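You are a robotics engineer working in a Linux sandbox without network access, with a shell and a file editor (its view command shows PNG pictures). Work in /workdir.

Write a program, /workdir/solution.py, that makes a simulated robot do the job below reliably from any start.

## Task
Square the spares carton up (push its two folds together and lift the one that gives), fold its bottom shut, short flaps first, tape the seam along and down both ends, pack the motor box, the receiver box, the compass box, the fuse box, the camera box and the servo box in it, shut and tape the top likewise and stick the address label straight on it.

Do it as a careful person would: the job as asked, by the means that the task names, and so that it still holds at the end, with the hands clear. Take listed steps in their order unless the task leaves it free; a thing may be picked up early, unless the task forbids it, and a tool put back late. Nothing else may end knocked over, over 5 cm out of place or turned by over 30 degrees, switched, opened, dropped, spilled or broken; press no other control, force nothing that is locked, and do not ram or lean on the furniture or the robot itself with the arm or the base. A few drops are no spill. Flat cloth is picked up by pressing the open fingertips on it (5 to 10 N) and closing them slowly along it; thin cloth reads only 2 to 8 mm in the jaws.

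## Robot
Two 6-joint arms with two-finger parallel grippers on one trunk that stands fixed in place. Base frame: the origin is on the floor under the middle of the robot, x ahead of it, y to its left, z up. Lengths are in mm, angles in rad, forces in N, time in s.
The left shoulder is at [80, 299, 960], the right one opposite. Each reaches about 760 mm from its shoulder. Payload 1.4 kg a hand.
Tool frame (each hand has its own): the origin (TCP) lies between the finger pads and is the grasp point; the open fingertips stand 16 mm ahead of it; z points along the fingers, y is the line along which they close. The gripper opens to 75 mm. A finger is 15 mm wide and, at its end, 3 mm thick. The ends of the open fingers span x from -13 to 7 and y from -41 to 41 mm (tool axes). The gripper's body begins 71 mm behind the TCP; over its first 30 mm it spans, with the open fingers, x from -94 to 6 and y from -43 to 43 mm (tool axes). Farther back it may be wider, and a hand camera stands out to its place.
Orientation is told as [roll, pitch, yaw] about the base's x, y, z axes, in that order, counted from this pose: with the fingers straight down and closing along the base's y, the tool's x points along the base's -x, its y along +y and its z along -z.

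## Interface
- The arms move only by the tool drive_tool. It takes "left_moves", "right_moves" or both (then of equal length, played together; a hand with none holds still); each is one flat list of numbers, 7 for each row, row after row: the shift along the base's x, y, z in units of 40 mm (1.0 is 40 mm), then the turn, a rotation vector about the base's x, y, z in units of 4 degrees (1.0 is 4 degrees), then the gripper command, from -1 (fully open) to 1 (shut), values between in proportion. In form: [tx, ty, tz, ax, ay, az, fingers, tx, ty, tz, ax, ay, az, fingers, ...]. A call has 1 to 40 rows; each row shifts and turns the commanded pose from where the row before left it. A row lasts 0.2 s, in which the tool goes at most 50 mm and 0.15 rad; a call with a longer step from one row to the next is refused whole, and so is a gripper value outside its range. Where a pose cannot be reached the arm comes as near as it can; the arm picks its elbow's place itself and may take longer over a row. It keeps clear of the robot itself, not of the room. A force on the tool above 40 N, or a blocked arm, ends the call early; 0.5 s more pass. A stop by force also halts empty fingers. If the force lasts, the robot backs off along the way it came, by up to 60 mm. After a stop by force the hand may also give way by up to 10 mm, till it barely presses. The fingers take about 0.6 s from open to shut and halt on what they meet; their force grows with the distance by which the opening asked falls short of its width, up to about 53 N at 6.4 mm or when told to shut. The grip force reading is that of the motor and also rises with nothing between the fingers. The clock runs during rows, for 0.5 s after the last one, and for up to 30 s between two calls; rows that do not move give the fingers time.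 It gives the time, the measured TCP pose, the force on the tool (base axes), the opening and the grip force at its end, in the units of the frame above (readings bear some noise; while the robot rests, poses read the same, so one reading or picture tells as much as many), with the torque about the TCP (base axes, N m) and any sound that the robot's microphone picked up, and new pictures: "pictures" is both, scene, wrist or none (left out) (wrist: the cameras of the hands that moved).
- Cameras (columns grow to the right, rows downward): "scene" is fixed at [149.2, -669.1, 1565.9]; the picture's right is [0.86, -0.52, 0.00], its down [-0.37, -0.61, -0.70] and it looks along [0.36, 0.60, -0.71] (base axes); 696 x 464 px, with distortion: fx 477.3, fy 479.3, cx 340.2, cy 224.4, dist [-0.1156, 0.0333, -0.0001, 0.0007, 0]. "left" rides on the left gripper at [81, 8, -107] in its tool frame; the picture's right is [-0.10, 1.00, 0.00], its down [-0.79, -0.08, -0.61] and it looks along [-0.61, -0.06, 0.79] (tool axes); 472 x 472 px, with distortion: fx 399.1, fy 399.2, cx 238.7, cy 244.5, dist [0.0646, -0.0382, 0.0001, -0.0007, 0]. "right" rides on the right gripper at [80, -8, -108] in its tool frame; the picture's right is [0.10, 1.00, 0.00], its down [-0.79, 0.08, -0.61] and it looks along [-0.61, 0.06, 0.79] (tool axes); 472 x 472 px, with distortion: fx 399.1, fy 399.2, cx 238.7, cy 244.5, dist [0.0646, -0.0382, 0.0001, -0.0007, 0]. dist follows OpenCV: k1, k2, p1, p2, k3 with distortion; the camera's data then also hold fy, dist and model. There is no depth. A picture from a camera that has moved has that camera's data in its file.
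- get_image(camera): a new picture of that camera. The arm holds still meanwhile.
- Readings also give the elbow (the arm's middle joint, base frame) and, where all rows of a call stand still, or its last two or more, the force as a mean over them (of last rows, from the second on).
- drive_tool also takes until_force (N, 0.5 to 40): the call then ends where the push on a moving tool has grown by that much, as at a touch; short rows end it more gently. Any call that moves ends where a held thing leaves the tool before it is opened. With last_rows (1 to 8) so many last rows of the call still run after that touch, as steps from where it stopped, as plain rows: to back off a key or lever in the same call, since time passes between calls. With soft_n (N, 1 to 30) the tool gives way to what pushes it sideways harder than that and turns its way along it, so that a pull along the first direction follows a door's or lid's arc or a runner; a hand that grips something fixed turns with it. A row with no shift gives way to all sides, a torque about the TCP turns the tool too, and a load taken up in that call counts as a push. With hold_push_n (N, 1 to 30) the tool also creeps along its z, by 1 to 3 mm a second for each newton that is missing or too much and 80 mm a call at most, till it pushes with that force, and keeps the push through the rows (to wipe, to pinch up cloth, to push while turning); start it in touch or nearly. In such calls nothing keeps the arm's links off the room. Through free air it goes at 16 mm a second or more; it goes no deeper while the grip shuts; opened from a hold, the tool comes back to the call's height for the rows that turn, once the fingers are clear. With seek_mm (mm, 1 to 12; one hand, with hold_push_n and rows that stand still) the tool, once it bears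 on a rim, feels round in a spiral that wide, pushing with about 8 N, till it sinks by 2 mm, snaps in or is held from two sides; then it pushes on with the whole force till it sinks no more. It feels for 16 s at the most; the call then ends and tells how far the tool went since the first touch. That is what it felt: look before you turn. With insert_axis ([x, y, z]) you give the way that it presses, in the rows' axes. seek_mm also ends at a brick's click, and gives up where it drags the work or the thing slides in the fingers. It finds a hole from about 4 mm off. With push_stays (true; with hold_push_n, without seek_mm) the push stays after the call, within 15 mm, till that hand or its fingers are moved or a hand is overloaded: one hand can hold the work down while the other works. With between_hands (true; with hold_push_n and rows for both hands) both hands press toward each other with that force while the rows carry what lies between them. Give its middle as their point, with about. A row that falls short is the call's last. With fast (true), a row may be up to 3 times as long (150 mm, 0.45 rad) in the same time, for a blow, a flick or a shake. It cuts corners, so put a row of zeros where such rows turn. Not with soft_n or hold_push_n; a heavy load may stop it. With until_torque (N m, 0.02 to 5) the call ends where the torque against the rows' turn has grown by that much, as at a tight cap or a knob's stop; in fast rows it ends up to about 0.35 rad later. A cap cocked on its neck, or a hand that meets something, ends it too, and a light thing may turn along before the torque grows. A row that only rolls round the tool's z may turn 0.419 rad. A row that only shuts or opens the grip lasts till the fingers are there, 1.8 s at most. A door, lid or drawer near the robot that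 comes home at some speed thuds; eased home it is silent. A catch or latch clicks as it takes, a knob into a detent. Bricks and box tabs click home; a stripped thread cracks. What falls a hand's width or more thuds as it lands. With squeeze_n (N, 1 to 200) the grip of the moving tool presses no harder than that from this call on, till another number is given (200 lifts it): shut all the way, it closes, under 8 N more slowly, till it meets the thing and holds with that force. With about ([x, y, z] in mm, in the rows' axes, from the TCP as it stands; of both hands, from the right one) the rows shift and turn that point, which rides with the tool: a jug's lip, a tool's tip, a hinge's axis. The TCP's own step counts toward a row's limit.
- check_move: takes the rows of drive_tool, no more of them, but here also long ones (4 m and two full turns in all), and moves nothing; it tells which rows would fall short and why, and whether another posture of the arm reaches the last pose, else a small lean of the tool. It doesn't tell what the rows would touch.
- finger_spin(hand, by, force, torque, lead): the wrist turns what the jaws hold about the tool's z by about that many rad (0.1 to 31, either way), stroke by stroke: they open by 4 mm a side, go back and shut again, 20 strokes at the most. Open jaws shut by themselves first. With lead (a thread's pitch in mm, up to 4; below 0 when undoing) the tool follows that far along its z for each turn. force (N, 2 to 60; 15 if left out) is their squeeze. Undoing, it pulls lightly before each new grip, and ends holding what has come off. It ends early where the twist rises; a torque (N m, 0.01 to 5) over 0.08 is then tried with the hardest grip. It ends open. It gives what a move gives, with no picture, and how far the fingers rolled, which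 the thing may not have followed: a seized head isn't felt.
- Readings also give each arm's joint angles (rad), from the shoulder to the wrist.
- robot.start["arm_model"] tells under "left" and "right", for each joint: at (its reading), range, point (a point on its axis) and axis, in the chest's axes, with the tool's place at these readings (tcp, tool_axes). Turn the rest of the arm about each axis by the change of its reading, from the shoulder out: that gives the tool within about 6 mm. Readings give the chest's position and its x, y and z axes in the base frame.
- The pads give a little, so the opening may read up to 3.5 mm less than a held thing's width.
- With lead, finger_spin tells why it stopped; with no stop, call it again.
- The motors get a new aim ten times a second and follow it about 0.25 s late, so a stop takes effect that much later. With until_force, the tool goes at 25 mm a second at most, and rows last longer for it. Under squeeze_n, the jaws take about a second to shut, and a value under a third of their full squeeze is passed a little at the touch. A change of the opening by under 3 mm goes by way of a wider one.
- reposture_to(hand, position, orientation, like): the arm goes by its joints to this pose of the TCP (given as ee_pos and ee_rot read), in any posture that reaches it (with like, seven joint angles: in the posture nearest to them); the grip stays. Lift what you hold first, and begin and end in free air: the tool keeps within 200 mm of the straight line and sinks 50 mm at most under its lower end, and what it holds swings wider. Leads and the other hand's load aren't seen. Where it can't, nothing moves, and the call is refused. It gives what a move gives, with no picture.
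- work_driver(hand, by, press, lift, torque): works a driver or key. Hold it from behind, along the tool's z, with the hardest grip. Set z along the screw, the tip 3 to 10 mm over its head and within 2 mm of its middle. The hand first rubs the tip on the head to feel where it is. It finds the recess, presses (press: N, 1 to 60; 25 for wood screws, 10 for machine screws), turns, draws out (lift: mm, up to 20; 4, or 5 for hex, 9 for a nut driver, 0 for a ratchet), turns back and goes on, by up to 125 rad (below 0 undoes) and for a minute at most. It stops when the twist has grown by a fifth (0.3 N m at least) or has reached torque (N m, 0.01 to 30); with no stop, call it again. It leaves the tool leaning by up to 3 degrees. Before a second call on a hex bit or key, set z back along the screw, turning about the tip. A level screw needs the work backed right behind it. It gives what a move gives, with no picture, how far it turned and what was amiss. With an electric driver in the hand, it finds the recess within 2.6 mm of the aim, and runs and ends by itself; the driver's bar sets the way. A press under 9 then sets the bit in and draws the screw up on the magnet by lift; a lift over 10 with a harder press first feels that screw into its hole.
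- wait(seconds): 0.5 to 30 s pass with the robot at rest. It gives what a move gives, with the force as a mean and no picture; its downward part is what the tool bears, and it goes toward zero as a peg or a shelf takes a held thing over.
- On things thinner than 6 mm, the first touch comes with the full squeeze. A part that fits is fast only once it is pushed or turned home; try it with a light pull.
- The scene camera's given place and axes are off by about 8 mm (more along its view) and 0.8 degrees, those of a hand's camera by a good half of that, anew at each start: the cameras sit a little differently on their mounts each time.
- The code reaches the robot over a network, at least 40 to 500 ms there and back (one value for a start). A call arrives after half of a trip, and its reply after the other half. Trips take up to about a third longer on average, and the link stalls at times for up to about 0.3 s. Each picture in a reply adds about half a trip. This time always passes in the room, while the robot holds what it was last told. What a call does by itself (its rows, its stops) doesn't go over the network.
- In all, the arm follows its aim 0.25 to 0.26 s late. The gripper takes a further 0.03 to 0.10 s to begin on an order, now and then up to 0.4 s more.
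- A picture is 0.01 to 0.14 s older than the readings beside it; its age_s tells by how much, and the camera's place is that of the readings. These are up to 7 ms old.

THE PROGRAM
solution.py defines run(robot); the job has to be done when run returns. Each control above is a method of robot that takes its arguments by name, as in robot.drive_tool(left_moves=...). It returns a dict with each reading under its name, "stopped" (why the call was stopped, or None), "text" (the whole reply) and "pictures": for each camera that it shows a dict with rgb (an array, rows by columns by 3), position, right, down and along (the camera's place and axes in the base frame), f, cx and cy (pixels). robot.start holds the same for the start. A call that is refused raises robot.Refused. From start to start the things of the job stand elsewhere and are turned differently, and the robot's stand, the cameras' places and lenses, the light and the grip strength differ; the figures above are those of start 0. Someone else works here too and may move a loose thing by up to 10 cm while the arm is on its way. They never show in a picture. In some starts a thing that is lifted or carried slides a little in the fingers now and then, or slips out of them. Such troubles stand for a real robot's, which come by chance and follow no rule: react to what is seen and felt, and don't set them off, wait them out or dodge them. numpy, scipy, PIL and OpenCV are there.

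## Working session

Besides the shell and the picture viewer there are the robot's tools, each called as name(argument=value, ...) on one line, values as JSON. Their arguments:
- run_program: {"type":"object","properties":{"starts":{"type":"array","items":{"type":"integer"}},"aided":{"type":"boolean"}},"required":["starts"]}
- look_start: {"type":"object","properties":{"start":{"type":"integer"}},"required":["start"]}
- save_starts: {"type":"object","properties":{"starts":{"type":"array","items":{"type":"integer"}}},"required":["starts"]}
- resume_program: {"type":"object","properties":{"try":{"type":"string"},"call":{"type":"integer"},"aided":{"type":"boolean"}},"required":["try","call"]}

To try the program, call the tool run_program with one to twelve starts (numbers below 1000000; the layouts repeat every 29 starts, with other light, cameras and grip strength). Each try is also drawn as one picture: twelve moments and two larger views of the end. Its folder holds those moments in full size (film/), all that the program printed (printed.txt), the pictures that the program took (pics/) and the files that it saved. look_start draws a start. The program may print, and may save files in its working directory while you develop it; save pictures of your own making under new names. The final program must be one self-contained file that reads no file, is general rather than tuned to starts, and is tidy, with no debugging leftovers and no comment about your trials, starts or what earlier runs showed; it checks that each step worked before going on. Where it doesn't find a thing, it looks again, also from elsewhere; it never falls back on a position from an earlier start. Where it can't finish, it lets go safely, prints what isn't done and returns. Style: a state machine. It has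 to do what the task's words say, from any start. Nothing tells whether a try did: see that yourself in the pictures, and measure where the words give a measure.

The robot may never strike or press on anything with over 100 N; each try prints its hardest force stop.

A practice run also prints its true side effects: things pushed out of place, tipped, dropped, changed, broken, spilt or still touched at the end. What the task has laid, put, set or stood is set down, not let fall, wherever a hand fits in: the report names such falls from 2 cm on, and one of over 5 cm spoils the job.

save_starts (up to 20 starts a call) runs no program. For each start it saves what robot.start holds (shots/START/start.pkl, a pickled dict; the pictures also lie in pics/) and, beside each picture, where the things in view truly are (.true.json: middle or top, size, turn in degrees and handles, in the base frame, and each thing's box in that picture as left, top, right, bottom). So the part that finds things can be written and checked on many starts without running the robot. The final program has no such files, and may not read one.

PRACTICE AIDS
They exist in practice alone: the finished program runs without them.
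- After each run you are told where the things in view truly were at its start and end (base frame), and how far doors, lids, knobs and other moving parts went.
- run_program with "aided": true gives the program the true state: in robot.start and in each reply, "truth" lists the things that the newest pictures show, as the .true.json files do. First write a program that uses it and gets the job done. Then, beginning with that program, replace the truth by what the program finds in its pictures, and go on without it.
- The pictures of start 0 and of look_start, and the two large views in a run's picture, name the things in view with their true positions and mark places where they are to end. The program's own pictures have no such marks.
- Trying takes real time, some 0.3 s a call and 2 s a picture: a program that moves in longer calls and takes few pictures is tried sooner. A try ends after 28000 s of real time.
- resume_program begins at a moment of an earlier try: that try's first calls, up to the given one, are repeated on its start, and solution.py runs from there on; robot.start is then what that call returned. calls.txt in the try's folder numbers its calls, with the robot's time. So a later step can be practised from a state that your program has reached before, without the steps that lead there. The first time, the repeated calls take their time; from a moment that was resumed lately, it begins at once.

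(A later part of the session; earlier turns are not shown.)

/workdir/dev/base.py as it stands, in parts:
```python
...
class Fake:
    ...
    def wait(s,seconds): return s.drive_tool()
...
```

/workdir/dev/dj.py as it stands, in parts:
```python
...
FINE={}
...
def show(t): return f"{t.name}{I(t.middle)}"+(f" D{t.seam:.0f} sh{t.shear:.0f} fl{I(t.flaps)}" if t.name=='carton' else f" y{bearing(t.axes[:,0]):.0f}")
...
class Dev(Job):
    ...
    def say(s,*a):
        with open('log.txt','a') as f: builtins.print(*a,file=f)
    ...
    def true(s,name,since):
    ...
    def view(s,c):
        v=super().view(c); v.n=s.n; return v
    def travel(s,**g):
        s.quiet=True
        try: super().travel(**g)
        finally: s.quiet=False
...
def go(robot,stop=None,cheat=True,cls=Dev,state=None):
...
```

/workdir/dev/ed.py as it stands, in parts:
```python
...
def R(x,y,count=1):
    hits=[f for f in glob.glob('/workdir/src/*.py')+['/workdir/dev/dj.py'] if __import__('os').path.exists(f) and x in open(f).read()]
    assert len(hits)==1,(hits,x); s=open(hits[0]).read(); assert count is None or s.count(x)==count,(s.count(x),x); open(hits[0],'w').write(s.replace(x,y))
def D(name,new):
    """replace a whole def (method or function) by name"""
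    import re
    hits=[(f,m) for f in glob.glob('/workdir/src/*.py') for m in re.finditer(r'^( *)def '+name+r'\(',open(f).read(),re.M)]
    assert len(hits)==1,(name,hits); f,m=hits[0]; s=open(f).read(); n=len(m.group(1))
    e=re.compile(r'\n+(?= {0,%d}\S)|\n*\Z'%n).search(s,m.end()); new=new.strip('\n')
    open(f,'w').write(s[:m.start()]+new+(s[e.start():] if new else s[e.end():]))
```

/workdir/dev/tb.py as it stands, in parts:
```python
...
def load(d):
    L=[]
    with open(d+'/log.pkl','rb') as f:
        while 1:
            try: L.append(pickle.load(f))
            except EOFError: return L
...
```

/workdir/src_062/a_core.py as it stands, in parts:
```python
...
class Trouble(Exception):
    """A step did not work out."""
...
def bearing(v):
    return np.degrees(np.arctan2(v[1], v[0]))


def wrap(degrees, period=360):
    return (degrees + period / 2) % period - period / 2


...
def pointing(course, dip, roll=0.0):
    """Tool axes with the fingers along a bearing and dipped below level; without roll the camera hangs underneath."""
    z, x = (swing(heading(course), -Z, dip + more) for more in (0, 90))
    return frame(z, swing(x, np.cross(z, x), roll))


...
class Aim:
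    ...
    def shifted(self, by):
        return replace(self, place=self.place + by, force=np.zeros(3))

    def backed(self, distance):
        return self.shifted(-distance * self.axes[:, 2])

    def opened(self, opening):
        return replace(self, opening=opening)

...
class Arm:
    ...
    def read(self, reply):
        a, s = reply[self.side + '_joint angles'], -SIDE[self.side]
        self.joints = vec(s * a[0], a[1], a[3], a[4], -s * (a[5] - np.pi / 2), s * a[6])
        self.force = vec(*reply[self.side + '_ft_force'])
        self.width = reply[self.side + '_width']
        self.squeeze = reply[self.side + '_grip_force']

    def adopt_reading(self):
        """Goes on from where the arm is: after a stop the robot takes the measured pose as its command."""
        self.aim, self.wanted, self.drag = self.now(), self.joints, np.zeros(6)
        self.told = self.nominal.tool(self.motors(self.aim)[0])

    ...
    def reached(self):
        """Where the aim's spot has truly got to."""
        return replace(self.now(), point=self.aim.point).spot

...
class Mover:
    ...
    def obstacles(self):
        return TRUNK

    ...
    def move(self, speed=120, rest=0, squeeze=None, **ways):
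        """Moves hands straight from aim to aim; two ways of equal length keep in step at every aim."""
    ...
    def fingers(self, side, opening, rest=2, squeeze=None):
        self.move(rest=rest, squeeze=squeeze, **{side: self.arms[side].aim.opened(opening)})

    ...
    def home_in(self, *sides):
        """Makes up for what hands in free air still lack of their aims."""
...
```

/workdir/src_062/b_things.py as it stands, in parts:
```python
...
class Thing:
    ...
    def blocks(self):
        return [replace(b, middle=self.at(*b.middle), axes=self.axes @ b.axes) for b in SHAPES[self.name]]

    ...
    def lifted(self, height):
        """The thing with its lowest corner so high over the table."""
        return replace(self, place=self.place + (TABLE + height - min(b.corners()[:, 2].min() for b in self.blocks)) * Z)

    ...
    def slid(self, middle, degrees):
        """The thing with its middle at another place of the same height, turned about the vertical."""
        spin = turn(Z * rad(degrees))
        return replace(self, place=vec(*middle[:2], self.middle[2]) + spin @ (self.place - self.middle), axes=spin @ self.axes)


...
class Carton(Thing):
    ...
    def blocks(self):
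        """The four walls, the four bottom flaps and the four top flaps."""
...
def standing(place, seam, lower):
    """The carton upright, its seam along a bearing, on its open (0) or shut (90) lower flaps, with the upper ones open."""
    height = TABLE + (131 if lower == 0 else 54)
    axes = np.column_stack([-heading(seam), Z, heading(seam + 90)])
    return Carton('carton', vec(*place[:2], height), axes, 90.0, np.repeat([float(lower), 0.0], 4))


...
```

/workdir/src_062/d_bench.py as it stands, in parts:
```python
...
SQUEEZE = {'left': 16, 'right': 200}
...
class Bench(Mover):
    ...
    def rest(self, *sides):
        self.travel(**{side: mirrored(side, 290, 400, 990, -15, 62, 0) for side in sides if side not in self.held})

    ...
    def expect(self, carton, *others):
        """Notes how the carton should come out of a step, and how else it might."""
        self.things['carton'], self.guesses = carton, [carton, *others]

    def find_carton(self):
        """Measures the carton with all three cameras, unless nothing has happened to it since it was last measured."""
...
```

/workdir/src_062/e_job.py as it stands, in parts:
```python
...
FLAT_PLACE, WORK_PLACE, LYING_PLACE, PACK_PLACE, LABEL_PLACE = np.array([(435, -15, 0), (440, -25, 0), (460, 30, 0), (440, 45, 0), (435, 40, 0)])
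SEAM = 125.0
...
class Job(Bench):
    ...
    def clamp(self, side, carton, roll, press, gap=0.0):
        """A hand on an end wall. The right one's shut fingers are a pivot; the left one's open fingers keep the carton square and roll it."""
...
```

```bash
cd /workdir; cat > solution.py <<'E'
import sys; sys.path.insert(0,'/workdir/dev')
from dj import *
FINE.update(stand_carton=8)
class T(Dev):
    def carry(s,way,outcomes):
        s.travel(**{side: s.clamp(side, *way[0], 0, 20) for side in SIDE}); s.home_in(*SIDE)
        for k in range(8):
            s.move(speed=50, **{side: [s.clamp(side, *way[0], press) for press in (0, 7.5)] for side in SIDE})
            for steps in (way[1:2], way[2:], way[-2::-1]):
                s.move(speed=70, rest=1, **{side: [s.clamp(side, *step, 7.5) for step in steps] for side in SIDE})
                if abs(s.true('carton',s.n).shear-90)>5: return
            s.move(speed=50, **{side: [s.clamp(side, *way[0], 0, gap) for gap in (0, 20)] for side in SIDE})
def run(robot): go(robot,cheat=False,stop=lambda s,st: s.n>130,cls=T)
E
```

```text
(no output)
```

resume_program(try="063_start152", call=128, aided=true)

```text
start 152: the program ran to its end; ended at 403 s after 85 calls; force stops 0; side effects: none; picture: runs/067_start152/film.png
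truly, at the start (base frame, mm): spares carton middle [299.0, 133.0, 742.0], turned -73.0 degrees; motor box middle [476.0, 552.0, 759.0], turned -139.0 degrees; spares carton inside top [257.0, 121.0, 823.0], turned -73.0 degrees; receiver box middle [349.0, 452.0, 752.0], turned 129.0 degrees; compass box middle [554.0, 183.0, 754.0], turned 64.0 degrees; fuse box middle [513.0, 315.0, 753.0], turned -93.0 degrees; camera box middle [559.0, -8.0, 758.0], turned -17.0 degrees; servo box middle [374.0, 373.0, 754.0], turned -8.0 degrees; address label middle [477.0, -415.0, 815.0], turned -61.0 degrees; spares carton back bottom flap middle [258.0, -46.0, 751.0], turned to 0.0 degrees (shut 90.0, open 0.0); spares carton back wall middle [345.0, -20.0, 751.0], turned to 178.0 degrees (shut 90.0, open 0.0); spares carton front bottom flap middle [212.0, 107.0, 742.0], turned to 0.0 degrees (shut 90.0, open 0.0); spares carton left bottom flap middle [207.0, 137.0, 748.0], turned to 0.0 degrees (shut 90.0, open 0.0); spares carton back top flap middle [433.0, 6.0, 751.0], turned to 0.0 degrees (shut 90.0, open 0.0); spares carton left wall middle [291.0, 162.0, 748.0], turned to 2.0 degrees (shut 90.0, open 0.0); spares carton front top flap middle [387.0, 160.0, 742.0], turned to 0.0 degrees (shut 90.0, open 0.0)
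truly, at the end (base frame, mm): spares carton middle [475.0, 67.0, 742.0], turned -91.0 degrees; receiver box middle [349.0, 452.0, 752.0], turned 129.0 degrees; fuse box middle [513.0, 315.0, 753.0], turned -93.0 degrees; camera box middle [549.0, 470.0, 758.0], turned -49.0 degrees; servo box middle [374.0, 373.0, 754.0], turned -8.0 degrees; address label middle [477.0, -415.0, 815.0], turned -61.0 degrees; spares carton right wall middle [474.0, -49.0, 823.0], turned to 86.9 degrees (shut 90.0, open 0.0); spares carton left wall middle [476.0, 175.0, 824.0], turned to 86.9 degrees (shut 90.0, open 0.0); spares carton right bottom flap middle [386.0, -47.0, 823.0], turned to 0.2 degrees (shut 90.0, open 0.0); spares carton left bottom flap middle [389.0, 176.0, 824.0], turned to 0.0 degrees (shut 90.0, open 0.0); spares carton left top flap middle [564.0, 174.0, 824.0], turned to 0.3 degrees (shut 90.0, open 0.0); spares carton right top flap middle [561.0, -50.0, 823.0], turned to 0.0 degrees (shut 90.0, open 0.0); spares carton back wall middle [475.0, 59.0, 905.0], turned to 93.1 degrees (shut 90.0, open 0.0); spares carton back bottom flap middle [384.0, 60.0, 905.0], turned to 0.0 degrees (shut 90.0, open 0.0); spares carton front bottom flap middle [384.0, 69.0, 742.0], turned to 0.1 degrees (shut 90.0, open 0.0); spares carton back top flap middle [566.0, 58.0, 905.0], turned to 0.9 degrees (shut 90.0, open 0.0)
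truly, parts that move: spares carton back bottom flap turns from 90 (shut) to 0 (open) degrees: 0 at the start, 0 to 0 on the way, 0 at the end; spares carton back wall turns from 90 (shut) to 0 (open) degrees: 178 at the start, 86.8 to 178 on the way, 93.1 at the end; spares carton front bottom flap turns from 90 (shut) to 0 (open) degrees: 0 at the start, 0 to 0.1 on the way, 0.1 at the end; spares carton left bottom flap turns from 90 (shut) to 0 (open) degrees: 0 at the start, 0 to 0.1 on the way, 0 at the end; spares carton back top flap turns from 90 (shut) to 0 (open) degrees: 0 at the start, 0 to 0.9 on the way, 0.9 at the end; spares carton left wall turns from 90 (shut) to 0 (open) degrees: 2 at the start, 2 to 93.2 on the way, 86.9 at the end; spares carton front top flap turns from 90 (shut) to 0 (open) degrees: 0 at the start, 0 to 0 on the way, 0 at the end; spares carton right bottom flap turns from 90 (shut) to 0 (open) degrees: 0.2 at the start, 0.2 to 0.2 on the way, 0.2 at the end
```

```bash
cd /workdir; python3 dev/tb.py 067 134 300 | tail -42
```

```text
#172 t321.6 c[459 67 825] sh90 u-tilt0 D89 roll1 low-1 l[29 8 3][-28 -22 4]F[1 0 6] r[9 1 4]F[1 0 7]
#173 t323.4 c[460 64 824] sh87 u-tilt-0 D89 roll0 low1 l[27 10 32][-30 -20 29]F[-1 0 -1] r[4 -4 21]F[0 -1 0]
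#174 t325.1 c[460 68 824] sh90 u-tilt-0 D90 roll0 low0 l[28 6 4][-29 -24 4]F[1 0 8] r[9 -1 4]F[0 1 7]
#175 t326.4 c[458 68 837] sh90 u-tilt0 D90 roll1 low11 l[28 6 4][-29 -25 4]F[-1 0 6] r[10 -1 3]F[0 0 7]
#176 t329.0 c[452 32 893] sh90 u-tilt-0 D103 roll35 low10 l[27 6 3][-29 -25 4]F[-2 1 5] r[12 -4 4]F[-2 -1 5]
#177 t331.4 c[446 -3 909] sh91 u-tilt-1 D116 roll68 low15 l[27 6 4][-29 -25 4]F[0 0 7] r[14 -8 4]F[-3 0 5]
#178 t333.7 c[444 -27 871] sh92 u-tilt-0 D124 roll90 low1 l[28 6 4][-29 -23 4]F[0 -4 8] r[14 -11 4]F[0 -1 7]
#179 t336.4 c[445 1 908] sh91 u-tilt-1 D114 roll66 low13 l[27 6 4][-30 -23 4]F[1 2 6] r[15 -8 4]F[0 2 6]
#180 t338.6 c[450 37 886] sh89 u-tilt0 D101 roll33 low5 l[27 6 4][-30 -23 4]F[0 0 6] r[13 -4 4]F[0 2 6]
#181 t340.9 c[461 67 824] sh90 u-tilt0 D89 roll1 low-0 l[28 5 4][-30 -24 4]F[0 -1 6] r[11 -1 4]F[0 1 7]
#182 t341.7 c[460 67 824] sh90 u-tilt0 D89 roll1 low-0 l[28 5 4][-30 -24 4]F[0 -1 5] r[10 -1 4]F[1 -1 7]
#183 t343.4 c[460 63 824] sh87 u-tilt-0 D89 roll0 low1 l[28 10 33][-29 -20 30]F[-1 0 0] r[6 -3 21]F[0 1 0]
#184 t345.3 c[460 67 824] sh90 u-tilt0 D89 roll0 low1 l[27 5 4][-30 -25 4]F[4 -1 7] r[10 -2 3]F[0 0 10]
#185 t346.5 c[458 67 836] sh90 u-tilt0 D90 roll1 low10 l[27 5 3][-29 -25 4]F[-2 0 8] r[10 -2 3]F[0 -1 8]
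#186 t349.2 c[454 33 895] sh90 u-tilt-0 D102 roll34 low13 l[26 6 4][-30 -25 4]F[-1 0 6] r[13 -4 4]F[-1 2 6]
#187 t351.4 c[446 -1 908] sh92 u-tilt-1 D115 roll68 low15 l[26 5 4][-31 -26 4]F[-2 0 7] r[14 -9 4]F[-2 0 4]
#188 t353.6 c[443 -25 871] sh92 u-tilt0 D124 roll90 low1 l[26 6 4][-31 -23 4]F[0 -3 7] r[13 -12 4]F[0 -1 6]
#189 t356.2 c[446 2 908] sh92 u-tilt-1 D114 roll66 low12 l[26 5 3][-31 -24 4]F[-2 2 6] r[15 -9 4]F[0 1 7]
#190 t358.4 c[450 38 884] sh90 u-tilt-0 D101 roll33 low3 l[27 6 4][-31 -23 4]F[-1 -1 5] r[14 -5 4]F[-1 3 6]
#191 t360.7 c[462 67 825] sh90 u-tilt-0 D89 roll1 low-1 l[26 6 4][-31 -24 4]F[0 -1 7] r[11 -2 3]F[0 -1 7]
#192 t361.5 c[462 67 825] sh90 u-tilt-0 D89 roll1 low-1 l[27 5 4][-31 -24 4]F[-1 0 7] r[11 -2 3]F[1 -1 7]
#193 t363.4 c[462 63 823] sh87 u-tilt-0 D88 roll0 low0 l[27 6 32][-30 -24 29]F[-1 0 -1] r[6 -5 21]F[-1 0 0]
#194 t365.1 c[462 67 824] sh90 u-tilt0 D89 roll0 low1 l[27 3 3][-30 -28 4]F[2 0 7] r[10 -2 4]F[0 0 7]
#195 t366.4 c[461 66 837] sh90 u-tilt0 D89 roll1 low12 l[27 3 4][-30 -28 4]F[-1 -1 8] r[11 -3 4]F[-2 -1 9]
#196 t369.0 c[456 34 893] sh91 u-tilt0 D102 roll35 low9 l[26 3 4][-31 -28 4]F[-1 1 6] r[13 -6 3]F[-1 -1 5]
#197 t371.2 c[446 -1 906] sh92 u-tilt-0 D115 roll68 low14 l[27 3 4][-30 -28 4]F[0 0 6] r[15 -11 4]F[-2 -1 6]
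#198 t373.4 c[443 -27 871] sh93 u-tilt0 D123 roll90 low1 l[27 4 4][-30 -25 4]F[0 -5 9] r[18 -19 4]F[-1 -4 7]
#199 t376.1 c[446 3 902] sh93 u-tilt-2 D113 roll66 low5 l[27 3 4][-30 -26 4]F[-1 1 6] r[19 -17 4]F[2 1 8]
#200 t378.3 c[453 39 882] sh90 u-tilt-0 D101 roll33 low1 l[28 2 4][-30 -26 4]F[-1 0 7] r[17 -12 4]F[1 1 6]
#201 t380.5 c[467 68 825] sh90 u-tilt-0 D90 roll1 low-1 l[28 2 4][-30 -27 4]F[0 1 8] r[14 -9 3]F[3 0 9]
#202 t381.3 c[467 68 825] sh90 u-tilt-0 D90 roll1 low-1 l[28 3 4][-30 -26 4]F[-1 1 7] r[13 -10 4]F[2 -1 8]
#203 t383.1 c[467 65 823] sh87 u-tilt-0 D90 roll0 low0 l[28 4 29][-29 -26 26]F[0 0 -1] r[7 -14 24]F[-1 0 -1]
#204 t384.8 c[468 67 824] sh90 u-tilt0 D90 roll0 low1 l[26 -1 3][-31 -32 3]F[0 1 8] r[11 -12 3]F[0 0 9]
#205 t386.1 c[467 67 836] sh90 u-tilt0 D90 roll1 low10 l[27 -1 4][-30 -32 4]F[0 1 7] r[11 -12 4]F[-2 0 7]
#206 t388.8 c[459 34 890] sh90 u-tilt0 D103 roll35 low7 l[27 -1 4][-30 -31 4]F[-1 -1 6] r[13 -14 4]F[-1 0 5]
#207 t391.1 c[449 -1 902] sh93 u-tilt-2 D115 roll68 low6 l[26 -1 3][-31 -31 4]F[0 1 6] r[15 -19 4]F[-2 0 4]
#208 t393.5 c[446 -27 871] sh92 u-tilt-0 D123 roll90 low1 l[27 0 4][-31 -28 4]F[0 -5 8] r[15 -20 5]F[-2 -4 6]
#209 t396.1 c[447 3 902] sh92 u-tilt-1 D113 roll66 low6 l[26 0 4][-31 -29 4]F[0 1 6] r[16 -18 4]F[1 0 7]
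#210 t398.4 c[457 38 882] sh90 u-tilt-0 D101 roll33 low1 l[27 -1 3][-31 -29 4]F[0 0 6] r[15 -13 4]F[1 1 6]
#211 t400.6 c[469 66 825] sh90 u-tilt0 D90 roll1 low-1 l[27 -1 4][-31 -30 4]F[1 -1 7] r[12 -11 3]F[1 -1 8]
#212 t401.3 c[469 66 825] sh90 u-tilt0 D90 roll1 low-1 l[27 -1 4][-30 -29 4]F[0 0 6] r[12 -10 4]F[2 1 7]
#213 t403.1 c[469 63 824] sh87 u-tilt-0 D89 roll0 low1 l[27 2 31][-30 -28 28]F[-1 -1 0] r[8 -13 21]F[-1 0 -1]
```

```bash
cd /workdir; cat > solution.py <<'E'
import sys; sys.path.insert(0,'/workdir/dev')
from dj import *
class T(Dev):
    def carry(s,way,outcomes):
        s.travel(**{side: s.clamp(side, *way[0], 0, 20) for side in SIDE}); s.home_in(*SIDE)
        for k in (12,14,16,18,19,20,21,22,24,24):
            s.move(speed=50, **{side: [s.clamp(side, *way[0], press) for press in (0, 7.5)] for side in SIDE})
            for steps,kk in zip((way[1:2], way[2:], way[-2::-1]),(8,k,8)):
                FINE.update(stand_carton=kk)
                s.move(speed=70, rest=1, **{side: [s.clamp(side, *step, 7.5) for step in steps] for side in SIDE})
                if abs(s.true('carton',s.n).shear-90)>5: return
def run(robot): go(robot,cheat=False,stop=lambda s,st: s.n>130,cls=T)
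E
```

```text
(no output)
```

resume_program(try="063_start152", call=128, aided=true)

```text
start 152: the program ran to its end; ended at 342 s after 49 calls; force stops 0; side effects: spares carton right is still touched; spares carton left is still touched; picture: runs/068_start152/film.png
truly, at the start (base frame, mm): spares carton middle [299.0, 133.0, 742.0], turned -73.0 degrees; motor box middle [476.0, 552.0, 759.0], turned -139.0 degrees; spares carton inside top [257.0, 121.0, 823.0], turned -73.0 degrees; receiver box middle [349.0, 452.0, 752.0], turned 129.0 degrees; compass box middle [554.0, 183.0, 754.0], turned 64.0 degrees; fuse box middle [513.0, 315.0, 753.0], turned -93.0 degrees; camera box middle [559.0, -8.0, 758.0], turned -17.0 degrees; servo box middle [374.0, 373.0, 754.0], turned -8.0 degrees; address label middle [477.0, -415.0, 815.0], turned -61.0 degrees; spares carton back bottom flap middle [258.0, -46.0, 751.0], turned to 0.0 degrees (shut 90.0, open 0.0); spares carton back wall middle [345.0, -20.0, 751.0], turned to 178.0 degrees (shut 90.0, open 0.0); spares carton front bottom flap middle [212.0, 107.0, 742.0], turned to 0.0 degrees (shut 90.0, open 0.0); spares carton left bottom flap middle [207.0, 137.0, 748.0], turned to 0.0 degrees (shut 90.0, open 0.0); spares carton back top flap middle [433.0, 6.0, 751.0], turned to 0.0 degrees (shut 90.0, open 0.0); spares carton left wall middle [291.0, 162.0, 748.0], turned to 2.0 degrees (shut 90.0, open 0.0); spares carton front top flap middle [387.0, 160.0, 742.0], turned to 0.0 degrees (shut 90.0, open 0.0)
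truly, at the end (base frame, mm): spares carton middle [388.0, -66.0, 874.0], turned -47.0 degrees; motor box middle [476.0, 552.0, 759.0], turned -139.0 degrees; spares carton inside top [448.0, -11.0, 919.0], turned -47.0 degrees; receiver box middle [349.0, 452.0, 752.0], turned 129.0 degrees; servo box middle [374.0, 373.0, 754.0], turned -8.0 degrees; address label middle [477.0, -415.0, 815.0], turned -61.0 degrees; spares carton left wall middle [379.0, 63.0, 876.0], turned to 81.4 degrees (shut 90.0, open 0.0); spares carton right wall middle [531.0, -101.0, 871.0], turned to 81.4 degrees (shut 90.0, open 0.0); spares carton right bottom flap middle [532.0, -103.0, 959.0], turned to 0.2 degrees (shut 90.0, open 0.0); spares carton left bottom flap middle [381.0, 61.0, 964.0], turned to 0.0 degrees (shut 90.0, open 0.0); spares carton left top flap middle [379.0, 64.0, 789.0], turned to 0.3 degrees (shut 90.0, open 0.0); spares carton right top flap middle [530.0, -100.0, 784.0], turned to 0.0 degrees (shut 90.0, open 0.0); spares carton back wall middle [523.0, 27.0, 874.0], turned to 98.6 degrees (shut 90.0, open 0.0); spares carton front bottom flap middle [389.0, -67.0, 965.0], turned to 0.1 degrees (shut 90.0, open 0.0); spares carton front top flap middle [387.0, -64.0, 782.0], turned to 1.1 degrees (shut 90.0, open 0.0); spares carton back bottom flap middle [524.0, 25.0, 965.0], turned to 0.0 degrees (shut 90.0, open 0.0)
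truly, parts that move: spares carton back bottom flap turns from 90 (shut) to 0 (open) degrees: 0 at the start, 0 to 0 on the way, 0 at the end; spares carton back wall turns from 90 (shut) to 0 (open) degrees: 178 at the start, 89.6 to 178 on the way, 98.6 at the end; spares carton front bottom flap turns from 90 (shut) to 0 (open) degrees: 0 at the start, 0 to 0.1 on the way, 0.1 at the end; spares carton left bottom flap turns from 90 (shut) to 0 (open) degrees: 0 at the start, 0 to 0.1 on the way, 0 at the end; spares carton back top flap turns from 90 (shut) to 0 (open) degrees: 0 at the start, 0 to 0.1 on the way, 0.1 at the end; spares carton left wall turns from 90 (shut) to 0 (open) degrees: 2 at the start, 2 to 90.4 on the way, 81.4 at the end; spares carton front top flap turns from 90 (shut) to 0 (open) degrees: 0 at the start, 0 to 1.1 on the way, 1.1 at the end; spares carton right bottom flap turns from 90 (shut) to 0 (open) degrees: 0.2 at the start, 0.2 to 0.2 on the way, 0.2 at the end
```

```bash
cd /workdir; python3 dev/tb.py 068 134 300 | awk '/low1[0-9] /&&/roll[12] /{n=3} n>0{if(n<3)print;n--}'; python3 dev/tb.py 068 134 300 | tail -2
```

```text
#136 t249.5 c[444 14 914] sh90 u-tilt-1 D110 roll52 low19 l[33 14 4][-25 -15 4]F[-2 1 6] r[10 6 4]F[-1 0 5]
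#137 t252.5 c[441 -25 873] sh89 u-tilt-1 D127 roll90 low1 l[32 14 4][-25 -15 4]F[0 -1 5] r[11 -1 4]F[0 0 6]
#144 t268.1 c[444 4 917] sh89 u-tilt-2 D113 roll60 low19 l[31 14 4][-26 -16 4]F[0 1 6] r[11 3 4]F[-1 0 6]
#145 t270.7 c[443 -23 873] sh88 u-tilt-1 D127 roll90 low1 l[32 14 4][-26 -15 4]F[0 0 5] r[6 -3 5]F[0 -1 5]
#152 t286.4 c[446 -3 918] sh88 u-tilt-2 D118 roll68 low22 l[30 15 4][-28 -15 4]F[0 -1 8] r[7 0 4]F[-1 -1 5]
#153 t288.6 c[442 -23 873] sh88 u-tilt-1 D127 roll90 low1 l[31 14 4][-27 -15 4]F[0 -1 6] r[6 -4 4]F[2 -2 6]
#160 t304.8 c[443 -11 908] sh87 u-tilt-2 D122 roll77 low18 l[30 16 4][-27 -14 4]F[-1 1 6] r[7 -4 4]F[-2 0 4]
#161 t306.6 c[443 -24 874] sh87 u-tilt-1 D128 roll90 low1 l[31 16 4][-27 -13 4]F[0 0 7] r[6 -5 4]F[0 -2 6]
#168 t322.8 c[442 -15 904] sh86 u-tilt-2 D124 roll81 low18 l[30 16 4][-28 -14 4]F[0 0 5] r[7 -5 4]F[-2 0 4]
#169 t324.4 c[442 -23 873] sh87 u-tilt-1 D128 roll90 low1 l[30 16 5][-27 -13 4]F[1 -1 7] r[6 -6 4]F[1 -1 6]
#176 t340.8 c[443 -19 899] sh87 u-tilt-2 D125 roll85 low18 l[29 16 4][-28 -13 4]F[0 0 6] r[6 -7 4]F[-2 1 3]
#177 t342.2 c[449 -20 874] sh81 u-tilt-1 D133 roll90 low1 l[30 16 4][-27 -13 4]F[-1 0 5] r[-11 -10 4]F[1 -2 6]
#176 t340.8 c[443 -19 899] sh87 u-tilt-2 D125 roll85 low18 l[29 16 4][-28 -13 4]F[0 0 6] r[6 -7 4]F[-2 1 3]
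#177 t342.2 c[449 -20 874] sh81 u-tilt-1 D133 roll90 low1 l[30 16 4][-27 -13 4]F[-1 0 5] r[-11 -10 4]F[1 -2 6]
```

```bash
cd /workdir; cat >> dev/dj.py <<'E'
def borrow(robot,f,state,stop=None,cls=Dev,guess=None):
    """goes on from a moment of an unaided try with the calibration of a dev run on the same start"""
    import __main__; __main__.Refused=robot.Refused
    j=cls(robot); j.stop=stop; j.cheat=False; truth=j.truth; S=pickle.load(open('/workdir/runs/'+f,'rb')); S.pop('mishaps',0); vars(j).update(S); j.heard=[]
    for arm in j.arms.values(): arm.read(j.robot.wait(seconds=.5)); arm.adopt_reading()
    j.view('scene')
    for k in list(j.things):
        t=j.true(k,j.n) if k not in('sheet','feeder') else None
        if t is not None: j.things[k]=replace(t,flaps=np.nan_to_num(t.flaps)) if k=='carton' else t
    j.expect(guess or j.things['carton']); j.say('borrowed',show(j.true('carton',j.n)))
    try: j.run(state)
    except Exception: j.say('!! '+traceback.format_exc()); [j.view(c) for c in DOUBTS]
    j.say(f'== end #{j.n} t={j.clock:.0f}')
E
cat > solution.py <<'E'
import sys; sys.path.insert(0,'/workdir/dev')
from dj import *
class T(Dev):
    def shift(s,place,seam,within=18): return s.find_carton() if s.state=='fold_short_flaps' else super().shift(place,seam,within)
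FINE.update(fold_short_flaps=4)
def run(robot): borrow(robot,'063_start145/state158.pkl','fold_short_flaps',stop=lambda s,st: st=='fetch_gun',cls=T,guess=standing(WORK_PLACE,126,0))
E
```

```text
(no output)
```

resume_program(try="062_start145", call=151, aided=true)

```text
start 145: the program ran to its end; ended at 330 s after 52 calls; force stops 0; side effects: none; picture: runs/069_start145/film.png
truly, at the start (base frame, mm): spares carton middle [465.0, 122.0, 742.0], turned -81.0 degrees; motor box middle [559.0, 411.0, 759.0], turned -7.0 degrees; spares carton inside top [421.0, 115.0, 823.0], turned -81.0 degrees; receiver box middle [473.0, 306.0, 752.0], turned -152.0 degrees; compass box middle [708.0, 99.0, 754.0], turned 151.0 degrees; fuse box middle [570.0, 327.0, 753.0], turned 9.0 degrees; camera box middle [689.0, 471.0, 758.0], turned 60.0 degrees; servo box middle [639.0, 235.0, 754.0], turned -5.0 degrees; address label middle [529.0, -457.0, 815.0], turned -121.0 degrees; spares carton back bottom flap middle [401.0, -51.0, 751.0], turned to 0.0 degrees (shut 90.0, open 0.0); spares carton right bottom flap middle [410.0, -80.0, 745.0], turned to -0.0 degrees (shut 90.0, open 0.0); spares carton front bottom flap middle [375.0, 107.0, 742.0], turned to 0.0 degrees (shut 90.0, open 0.0); spares carton left bottom flap middle [374.0, 137.0, 748.0], turned to 0.0 degrees (shut 90.0, open 0.0); spares carton back wall middle [491.0, -36.0, 751.0], turned to 178.0 degrees (shut 90.0, open 0.0); spares carton left wall middle [460.0, 152.0, 748.0], turned to 2.0 degrees (shut 90.0, open 0.0); spares carton back top flap middle [582.0, -21.0, 751.0], turned to 0.0 degrees (shut 90.0, open 0.0)
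truly, at the end (base frame, mm): spares carton middle [423.0, -51.0, 871.0], turned -26.0 degrees; motor box middle [559.0, 411.0, 759.0], turned -7.0 degrees; receiver box middle [536.0, 525.0, 752.0], turned -50.0 degrees; compass box middle [478.0, 323.0, 754.0], turned 124.0 degrees; fuse box middle [570.0, 327.0, 753.0], turned 9.0 degrees; camera box middle [689.0, 471.0, 758.0], turned 60.0 degrees; servo box middle [430.0, 531.0, 754.0], turned -15.0 degrees; address label middle [529.0, -457.0, 815.0], turned -121.0 degrees; spares carton left bottom flap middle [386.0, 50.0, 959.0], turned to 0.1 degrees (shut 90.0, open 0.0); spares carton front bottom flap middle [423.0, -51.0, 963.0], turned to 0.6 degrees (shut 90.0, open 0.0); spares carton left wall middle [386.0, 50.0, 871.0], turned to 64.8 degrees (shut 90.0, open 0.0); spares carton right bottom flap middle [586.0, -48.0, 959.0], turned to 0.2 degrees (shut 90.0, open 0.0); spares carton left top flap middle [386.0, 50.0, 784.0], turned to 0.0 degrees (shut 90.0, open 0.0); spares carton back bottom flap middle [549.0, 53.0, 963.0], turned to 0.0 degrees (shut 90.0, open 0.0); spares carton back wall middle [549.0, 53.0, 871.0], turned to 115.2 degrees (shut 90.0, open 0.0); spares carton right wall middle [586.0, -48.0, 871.0], turned to 64.8 degrees (shut 90.0, open 0.0)
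truly, parts that move: spares carton back bottom flap turns from 90 (shut) to 0 (open) degrees: 0 at the start, 0 to 0 on the way, 0 at the end; spares carton right bottom flap turns from 90 (shut) to 0 (open) degrees: -0 at the start, -0 to 0.2 on the way, 0.2 at the end; spares carton front bottom flap turns from 90 (shut) to 0 (open) degrees: 0 at the start, 0 to 0.6 on the way, 0.6 at the end; spares carton left bottom flap turns from 90 (shut) to 0 (open) degrees: 0 at the start, 0 to 0.1 on the way, 0.1 at the end; spares carton back wall turns from 90 (shut) to 0 (open) degrees: 178 at the start, 45 to 178 on the way, 115.2 at the end; spares carton left wall turns from 90 (shut) to 0 (open) degrees: 2 at the start, 2 to 135 on the way, 64.8 at the end; spares carton back top flap turns from 90 (shut) to 0 (open) degrees: 0 at the start, 0 to 0.1 on the way, 0.1 at the end; spares carton left top flap turns from 90 (shut) to 0 (open) degrees: 0 at the start, 0 to 0 on the way, 0 at the end
fold_short_flaps: a place is out of reach of the right arm
fold_short_flaps: a place is out of reach of the right arm
fold_short_flaps: a place is out of reach of the right arm
```

```bash
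cd /workdir; cut -c1-210 runs/069*/log.txt
```

```text
borrowed carton[485 -2 871] D154 sh115 fl[nan nan 0 0 0 0 1 0]
== fold_short_flaps #162 t=270
 see[164, 166, 167] carton[486 -2 871] D154 sh115 fl[0 0 -1 -1 0 0 1 0] d[0 0 0]-0 true sh115 fl[. . 0 0 0 0 1 0] sup0.96/260
!! TROUBLE a place is out of reach of the right arm
  #173 L[355 68 980] e[1 0 1] F[0 1 0] w0 R[377 -163 995] e[-2 0 0] F[0 0 0] w75 th=65 
  #174 R[376 -163 1007] e[-1 0 1] F[0 -1 0] w75 th=65 
  #175 R[377 -163 1008] e[0 0 3] F[-1 0 0] w75 th=65 
  #176 R[378 -163 1007] e[1 0 1] F[2 -1 1] w75 th=65 
  #177 L[340 67 1005] e[1 0 2] F[1 0 0] w8 th=65 
  #178 L[340 67 1005] e[0 0 2] F[0 1 0] w8 th=65 
  #179 L[339 66 1004] e[0 0 1] F[1 0 0] w8 th=65 
== fold_short_flaps #182 t=294
 see[184, 186, 187] carton[486 -2 871] D154 sh115 fl[0 0 0 0 -1 0 0 0] d[0 0 0]-0 true sh115 fl[. . 0 0 0 0 1 0] sup0.99/225
!! TROUBLE a place is out of reach of the right arm
  #193 L[352 68 973] e[0 1 -2] F[0 0 -1] w0 R[428 -140 995] e[-1 -1 -2] F[1 0 1] w75 th=65 
  #194 R[429 -140 1004] e[0 0 -1] F[0 0 -1] w75 th=65 
  #195 L[339 67 997] e[2 0 1] F[0 0 0] w8 th=65 
  #196 L[338 67 999] e[0 0 2] F[0 0 0] w8 th=65 
  #197 L[337 67 998] e[0 0 2] F[1 0 0] w8 th=65 
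== fold_short_flaps #200 t=319
 see[202, 204, 205] carton[485 -2 871] D154 sh115 fl[0 0 0 0 -2 0 -1 0] d[0 0 0]-0 true sh115 fl[. . . 0 0 0 1 0] sup0.96/231
!! TROUBLE a place is out of reach of the right arm
== end #210 t=330
```

```bash
cd /workdir; cat dev/ed.py; python3 - <<'E'
import sys; sys.path.insert(0,'dev')
from ed import *
R("""        for steps in (way[1:2], way[2:]):
            if abs(norm(self.left.reached() - self.right.reached()) - 228) > 22:
                raise Trouble('the carton is not between the fingertips')
            self.move(speed=70, rest=1, **{side: [self.clamp(side, *step, 7.5) for step in steps] for side in SIDE})
""","""        for steps, speed in [(way[1:2], 70), (way[2:-1], 60), (way[-1:], 22)]:
            if abs(norm(self.left.reached() - self.right.reached()) - 228) > 22:
                raise Trouble('the carton is not between the fingertips')
            self.move(speed=speed, rest=1, **{side: [self.clamp(side, *step, 7.5) for step in steps] for side in SIDE})
""")
R("(1, 24), (1, -2)]","(1, 24), (1, 1)]")
R("""        if not self.find_carton().lying:
            return 'fold_short_flaps' if self.end == 'bottom' else 'spread_flaps'
""","""        carton = self.find_carton()
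        if not carton.lying:
            return 'fold_short_flaps' if self.end == 'bottom' else 'spread_flaps'
        if carton.shear < 70:
            return 'square_carton'
""")
D('shift','''    def shift(self, place, seam, within=18.0):
        """Takes the carton to a place, unless it is near enough."""
        for _ in range(4):
            carton = self.find_carton()
            way, angle = (place - carton.place) * (1, 1, 0), wrap(seam - carton.seam)
            if norm(way) < within and abs(angle) < within / 3:
                return carton
            poses = [carton.slid(carton.place + share * way, share * np.clip(angle, -50, 50)) for share in (0, 0.4, 0.95, 1)]
            if not carton.lying and abs(carton.flaps[4:]).min() < 12 and (abs(carton.shear - 90) > 9 or abs(angle) > 20):
                self.draw_by_flap(poses)
                continue
            poses[1:] = [pose.lifted(lift) for pose, lift in zip(poses[1:], (12, 6, 2))]
            room = {roll: min(self.left.room(self.clamp('left', pose, roll, press, gap), pose.blocks).item()
                              for pose in poses[::3] for press, gap in [(7.5, 0), (0, 22)]) for roll in range(15, 136, 15)}
            roll = max(room, key=lambda roll: min(room[roll], 8) - abs(roll - 90) / 15)
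            self.carry([(pose, roll) for pose in poses], [poses[-1].lifted(0), carton])
        raise Trouble('the carton does not go to its place')

    def draw_by_flap(self, poses):
        """Slides a carton that stands too askew to be clamped through the poses, holding it by an upright flap."""
        options = []
        for side, k, along, sense, dip in product(SIDE, 8 + np.flatnonzero(abs(poses[0].flaps[4:]) < 12), (-50, 0, 50), (1, -1), (30, 45, 60)):
            flaps = [pose.blocks[k] for pose in poses]
            way = [Aim.at(b.middle + b.axes @ vec(along, 15, 0), pointing(bearing(sense * b.axes[:, 0]), dip), 30) for b in flaps]
            room = min(self.arms[side].room(aim.backed(back), pose.blocks + self.obstacles('carton')).item()
                       for (aim, pose), back in product(zip(way, poses), (0, 60)))
            options.append((min(room, 12) + dip / 30 - abs(along) / 50, side, way))
        _, side, way = max(options, key=lambda option: option[0])
        self.rest(OTHER[side])
        self.travel(**{side: way[0].backed(60).shifted(10 * Z)})
        self.expect(poses[-1], poses[1], poses[0])
        self.move(speed=60, **{side: way[0]})
        self.fingers(side, 0, 3, SQUEEZE[side])
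        self.move(speed=40, rest=1, **{side: [aim.opened(0) for aim in way]})
        self.fingers(side, 30)
        self.move(**{side: way[-1].backed(60).shifted(10 * Z)})
''')
R("""        askew = abs(self.find_carton().shear - 90) > 9
        carton = self.shift(WORK_PLACE if self.end == 'bottom' else PACK_PLACE, SEAM, 70 if askew else 27)
""","""        carton = self.shift(WORK_PLACE if self.end == 'bottom' else PACK_PLACE, SEAM, 27)
""")
E
grep -n "def shift" -B3 -A42 src/e_job.py | tail -8
cat > solution.py <<'E'
import sys; sys.path.insert(0,'/workdir/dev')
from dj import *
def run(robot): borrow(robot,'063_start145/state158.pkl','fold_short_flaps',stop=lambda s,st: st=='lay_carton',guess=standing(WORK_PLACE,126,0))
E
```

```text
import glob
def R(x,y,count=1):
    hits=[f for f in glob.glob('/workdir/src/*.py')+['/workdir/dev/dj.py'] if __import__('os').path.exists(f) and x in open(f).read()]
    assert len(hits)==1,(hits,x); s=open(hits[0]).read(); assert count is None or s.count(x)==count,(s.count(x),x); open(hits[0],'w').write(s.replace(x,y))
def D(name,new):
    """replace a whole def (method or function) by name"""
    import re
    hits=[(f,m) for f in glob.glob('/workdir/src/*.py') for m in re.finditer(r'^( *)def '+name+r'\(',open(f).read(),re.M)]
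    assert len(hits)==1,(name,hits); f,m=hits[0]; s=open(f).read(); n=len(m.group(1))
    e=re.compile(r'\n+(?= {0,%d}\S)|\n*\Z'%n).search(s,m.end()); new=new.strip('\n')
    open(f,'w').write(s[:m.start()]+new+(s[e.start():] if new else s[e.end():]))
413-        self.move(**{side: way[-1].backed(60).shifted(10 * Z)})
414-
415-    # ------------------------------------------------------------ folding
416-
417-    def spread_flaps(self):
418-        """Bends the short flaps outward, so that the hand has room in the carton."""
419-        carton = self.shift(PACK_PLACE, SEAM, 24)
420-        axes = {'left': pointing(carton.seam - 180, 68), 'right': pointing(carton.seam - 90, 55)}
```

```bash
cd /workdir; python3 - <<'E'
import sys; sys.path.insert(0,'dev')
from ed import *
D('shift','''    def shift(self, place, seam, within=18.0):
        """Takes the carton to a place, unless it is near enough."""
        for _ in range(4):
            carton = self.find_carton()
            way, angle = (place - carton.place) * (1, 1, 0), wrap(seam - carton.seam)
            if norm(way) < within and abs(angle) < within / 3:
                return carton
            poses = [carton.slid(carton.place + share * way, share * np.clip(angle, -55, 55)) for share in (0, 0.4, 0.95, 1)]
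            askew = abs(carton.shear - 90) > 9 or abs(angle) > 20
            (self.draw_by_flap if askew and not carton.lying and abs(carton.flaps[4:]).min() < 12 else self.lift_over)(poses)
        raise Trouble('the carton does not go to its place')

    def lift_over(self, poses):
        way = [poses[0], *(pose.lifted(lift) for pose, lift in zip(poses[1:], (12, 6, 2)))]
        room = {roll: min(self.left.room(self.clamp('left', pose, roll, press, gap), pose.blocks).item()
                          for pose in way[::3] for press, gap in [(7.5, 0), (0, 22)]) for roll in range(15, 136, 15)}
        roll = max(room, key=lambda roll: min(room[roll], 8) - abs(roll - 90) / 15)
        self.carry([(pose, roll) for pose in way], [poses[-1], poses[0]])
''')
E
```

```text
(no output)
```

resume_program(try="062_start145", call=151, aided=true)

```text
start 145: the program ran to its end; ended at 606 s after 189 calls; force stops 0; side effects: spares carton front bottom is still touched; spares carton left bottom is still touched; spares carton back bottom is still touched; picture: runs/070_start145/film.png
truly, at the start (base frame, mm): spares carton middle [465.0, 122.0, 742.0], turned -81.0 degrees; motor box middle [559.0, 411.0, 759.0], turned -7.0 degrees; spares carton inside top [421.0, 115.0, 823.0], turned -81.0 degrees; receiver box middle [473.0, 306.0, 752.0], turned -152.0 degrees; compass box middle [708.0, 99.0, 754.0], turned 151.0 degrees; fuse box middle [570.0, 327.0, 753.0], turned 9.0 degrees; camera box middle [689.0, 471.0, 758.0], turned 60.0 degrees; servo box middle [639.0, 235.0, 754.0], turned -5.0 degrees; address label middle [529.0, -457.0, 815.0], turned -121.0 degrees; spares carton back bottom flap middle [401.0, -51.0, 751.0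], turned to 0.0 degrees (shut 90.0, open 0.0); spares carton right bottom flap middle [410.0, -80.0, 745.0], turned to -0.0 degrees (shut 90.0, open 0.0); spares carton front bottom flap middle [375.0, 107.0, 742.0], turned to 0.0 degrees (shut 90.0, open 0.0); spares carton left bottom flap middle [374.0, 137.0, 748.0], turned to 0.0 degrees (shut 90.0, open 0.0); spares carton back wall middle [491.0, -36.0, 751.0], turned to 178.0 degrees (shut 90.0, open 0.0); spares carton left wall middle [460.0, 152.0, 748.0], turned to 2.0 degrees (shut 90.0, open 0.0); spares carton back top flap middle [582.0, -21.0, 751.0], turned to 0.0 degrees (shut 90.0, open 0.0)
truly, at the end (base frame, mm): spares carton middle [329.0, 39.0, 872.0], turned -39.0 degrees; motor box middle [559.0, 411.0, 759.0], turned -7.0 degrees; spares carton inside top [375.0, 93.0, 933.0], turned -39.0 degrees; receiver box middle [536.0, 525.0, 752.0], turned -50.0 degrees; compass box middle [478.0, 323.0, 754.0], turned 124.0 degrees; fuse box middle [570.0, 327.0, 753.0], turned 9.0 degrees; camera box middle [689.0, 471.0, 758.0], turned 60.0 degrees; servo box middle [430.0, 531.0, 754.0], turned -15.0 degrees; address label middle [529.0, -457.0, 815.0], turned -121.0 degrees; spares carton left wall middle [310.0, 63.0, 874.0], turned to 2.0 degrees (shut 90.0, open 0.0); spares carton front bottom flap middle [319.0, 23.0, 962.0], turned to 0.5 degrees (shut 90.0, open 0.0); spares carton back bottom flap middle [447.0, -72.0, 960.0], turned to 2.1 degrees (shut 90.0, open 0.0); spares carton left bottom flap middle [300.0, 48.0, 960.0], turned to -0.1 degrees (shut 90.0, open 0.0); spares carton front top flap middle [332.0, 46.0, 782.0], turned to -16.5 degrees (shut 90.0, open 0.0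); spares carton right bottom flap middle [467.0, -96.0, 954.0], turned to -1.6 degrees (shut 90.0, open 0.0); spares carton left top flap middle [320.0, 78.0, 789.0], turned to 0.1 degrees (shut 90.0, open 0.0)
truly, parts that move: spares carton back bottom flap turns from 90 (shut) to 0 (open) degrees: 0 at the start, -1.3 to 2.6 on the way, 2.1 at the end; spares carton right bottom flap turns from 90 (shut) to 0 (open) degrees: -0 at the start, -2.1 to 2 on the way, -1.6 at the end; spares carton front bottom flap turns from 90 (shut) to 0 (open) degrees: 0 at the start, -5.9 to 2.3 on the way, 0.5 at the end; spares carton left bottom flap turns from 90 (shut) to 0 (open) degrees: 0 at the start, -1.8 to 6 on the way, -0.1 at the end; spares carton back wall turns from 90 (shut) to 0 (open) degrees: 178 at the start, 105.9 to 178 on the way, 178 at the end; spares carton left wall turns from 90 (shut) to 0 (open) degrees: 2 at the start, 2 to 74.1 on the way, 2 at the end; spares carton back top flap turns from 90 (shut) to 0 (open) degrees: 0 at the start, -0.2 to 0.2 on the way, -0.2 at the end; spares carton left top flap turns from 90 (shut) to 0 (open) degrees: 0 at the start, 0 to 0.1 on the way, 0.1 at the end
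fold_short_flaps: a short flap does not go down
fold_short_flaps: the carton does not look as it should
fold_long_flaps: the long flaps do not lie flat
```

```bash
cd /workdir; cut -c1-190 runs/070*/log.txt | head -48; dev/sm 070
```

```text
borrowed carton[485 -2 871] D154 sh115 fl[nan nan 0 0 0 0 1 0]
== fold_short_flaps #162 t=270
 see[164, 166, 167] carton[486 -2 871] D154 sh114 fl[0 0 -1 -1 0 0 1 0] d[1 0 0]-0 true sh115 fl[. . 0 0 0 0 1 0] sup0.96/260
  #171 L[376 -31 977] e[-3 1 0] F[1 0 0] w30 th=65 
  #172 L[376 -32 975] e[-3 0 -1] F[0 1 1] w3 th=71 
  #173 L[331 2 976] e[-1 1 -1] F[1 -1 0] w3 th=74 
  #174 L[331 3 977] e[-1 2 0] F[0 -1 0] w30 th=74 
  #175 L[309 34 1032] e[1 -2 3] F[1 -1 0] w30 th=74 
 see[177, 179, 180] carton[438 -11 871] D126 sh106 fl[0 0 -1 -1 -1 -1 0 -3] d[1 0 0]+0 true sh106 fl[. . . 0 0 0 0 0] sup1.00/219
  #185 L[355 109 981] e[1 -1 -1] F[-1 0 1] w0 R[523 -129 979] e[1 0 -3] F[-3 0 -2] w0 th=74 
  #186 L[356 110 982] e[1 0 0] F[0 -2 1] w0 R[522 -127 981] e[0 2 -2] F[1 0 0] w0 th=74 
  #187 L[398 32 889] e[-5 -6 8] F[-5 3 8] w0 R[485 -63 892] e[12 -4 11] F[-3 -2 4] w0 th=11 
  #188 L[372 47 911] e[-5 -27 56] F[-7 3 21] w1 th=3 
  #189 L[383 57 857] e[-20 19 -24] F[1 0 0] w0 th=22 
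  #190 R[509 -112 857] e[9 -15 2] F[4 1 0] w0 th=17 
  #191 R[480 -72 868] e[7 -13 -12] F[3 0 0] w0 th=23 
  #192 L[389 54 975] e[4 -3 -2] F[1 -1 1] w0 R[489 -75 975] e[-3 3 -2] F[2 0 1] w0 th=38 
!! TROUBLE a short flap does not go down
  #196 L[389 58 964] e[2 -2 -6] F[-1 0 0] w0 R[489 -77 967] e[-4 3 -3] F[-1 0 0] w0 th=38 
  #197 R[485 -89 1011] e[-2 3 0] F[2 2 0] w8 th=38 
  #198 R[487 -91 1016] e[0 1 5] F[-1 0 -1] w8 th=38 
  #199 R[488 -92 1012] e[1 -1 1] F[-2 0 -1] w8 th=38 
  #200 L[380 64 1005] e[3 -2 -1] F[0 -1 0] w8 th=38 
  #201 L[378 65 1009] e[1 0 3] F[1 -1 1] w8 th=38 
  #202 L[376 66 1007] e[0 1 1] F[0 1 -2] w8 th=38 
== fold_short_flaps #205 t=342
 see[207, 209, 210] NONE carton[441 -3 871] D24 sh136 fl[0 0 0 nan 2 0 1 0] sup0.26/212
 see[207, 209, 210, 212, 214, 215] NONE carton[441 -3 871] D24 sh136 fl[0 0 0 nan 2 0 1 0] sup0.37/484
 see[212, 214, 215, 217, 219, 220] NONE carton[441 -2 871] D24 sh136 fl[0 nan nan nan 2 0 1 0] sup0.40/546
!! TROUBLE the carton does not look as it should
  #224 L[381 100 1022] e[0 0 0] F[1 0 0] w75 R[362 -111 1015] e[-1 0 -2] F[1 0 0] w75 th=44 
  #225 R[362 -110 1024] e[0 1 -1] F[0 0 -1] w75 th=44 
  #226 R[362 -111 1028] e[0 0 2] F[0 0 0] w75 th=44 
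  #227 R[362 -111 1028] e[0 0 2] F[0 0 0] w75 th=44 
  #228 L[382 99 1032] e[1 -1 0] F[0 1 0] w75 th=44 
== fold_short_flaps #231 t=386
 see[233, 235, 236] carton[441 -1 871] D-156 sh136 fl[0 0 0 0 -3 0 0 0] d[1 1 0]-180 true sh136 fl[. . . . 2 0 1 0] sup1.00/194
  #240 R[321 -91 980] e[0 1 7] F[-1 -1 3] w30 th=47 
  #241 R[319 -89 980] e[-1 3 7] F[0 0 4] w6 th=2 
  #242 R[297 21 982] e[1 -1 8] F[0 -2 2] w6 th=2 
  #243 R[297 22 981] e[1 0 7] F[0 0 1] w30 th=37 
  #244 R[266 16 1036] e[-1 1 1] F[-1 -1 -2] w30 th=37 
 see[246, 248, 249] NONE carton[449 107 871] D16 sh143 fl[nan nan nan nan 1 0 0 0] sup0.39/236
 see[246, 248, 249, 251, 253, 254] carton[449 107 872] D-164 sh143 fl[0 0 -1 0 0 0 1 0] d[1 -1 0]+180 true sh143 fl[. 0 . . 1 0 0 0] sup0.99/435
  #258 L[402 44 974] e[0 2 -3] F[0 -1 1] w30 th=37 
  #259 L[401 44 972] e[0 2 -5] F[0 0 0] w3 th=43 
  #260 L[360 -19 973] e[0 3 -4] F[1 -1 1] w3 th=49 
  #261 L[360 -20 973] e[0 3 -4] F[0 -1 0] w30 th=48 
--- 070_start145:  fold_short_flaps #162 !! TROUBLE a short flap does not go down fold_short_flaps #205  see[207, 209, 210] NONE carton[441 -3 871] D24 sh136 fl[0 0 0 nan 2 0 1 0] sup0.26/212  see[207, 209, 210, 212, 214, 215] NONE carton[441 -3 871] D24 sh136 fl[0 0 0 nan 2 0 1 0] sup0.37/484  see[212, 214, 215, 217, 219, 220] NONE carton[441 -2 871] D24 sh136 fl[0 nan nan nan 2 0 1 0] sup0.40/546 !! TROUBLE the carton does not look as it should fold_short_flaps #231  see[246, 248, 249] NONE carton[449 107 871] D16 sh143 fl[nan nan nan nan 1 0 0 0] sup0.39/236 fold_long_flaps #293  see[295, 297, 298] NONE carton[425 14 871] D34 sh144 fl[nan nan nan nan 1 0 1 0] sup0.10/258  see[295, 297, 298, 300, 302, 303] NONE carton[425 14 871] D34 sh144 fl[nan nan nan nan 1 0 1 0] sup0.34/523 !! TROUBLE the long flaps do not lie flat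 end #347
```

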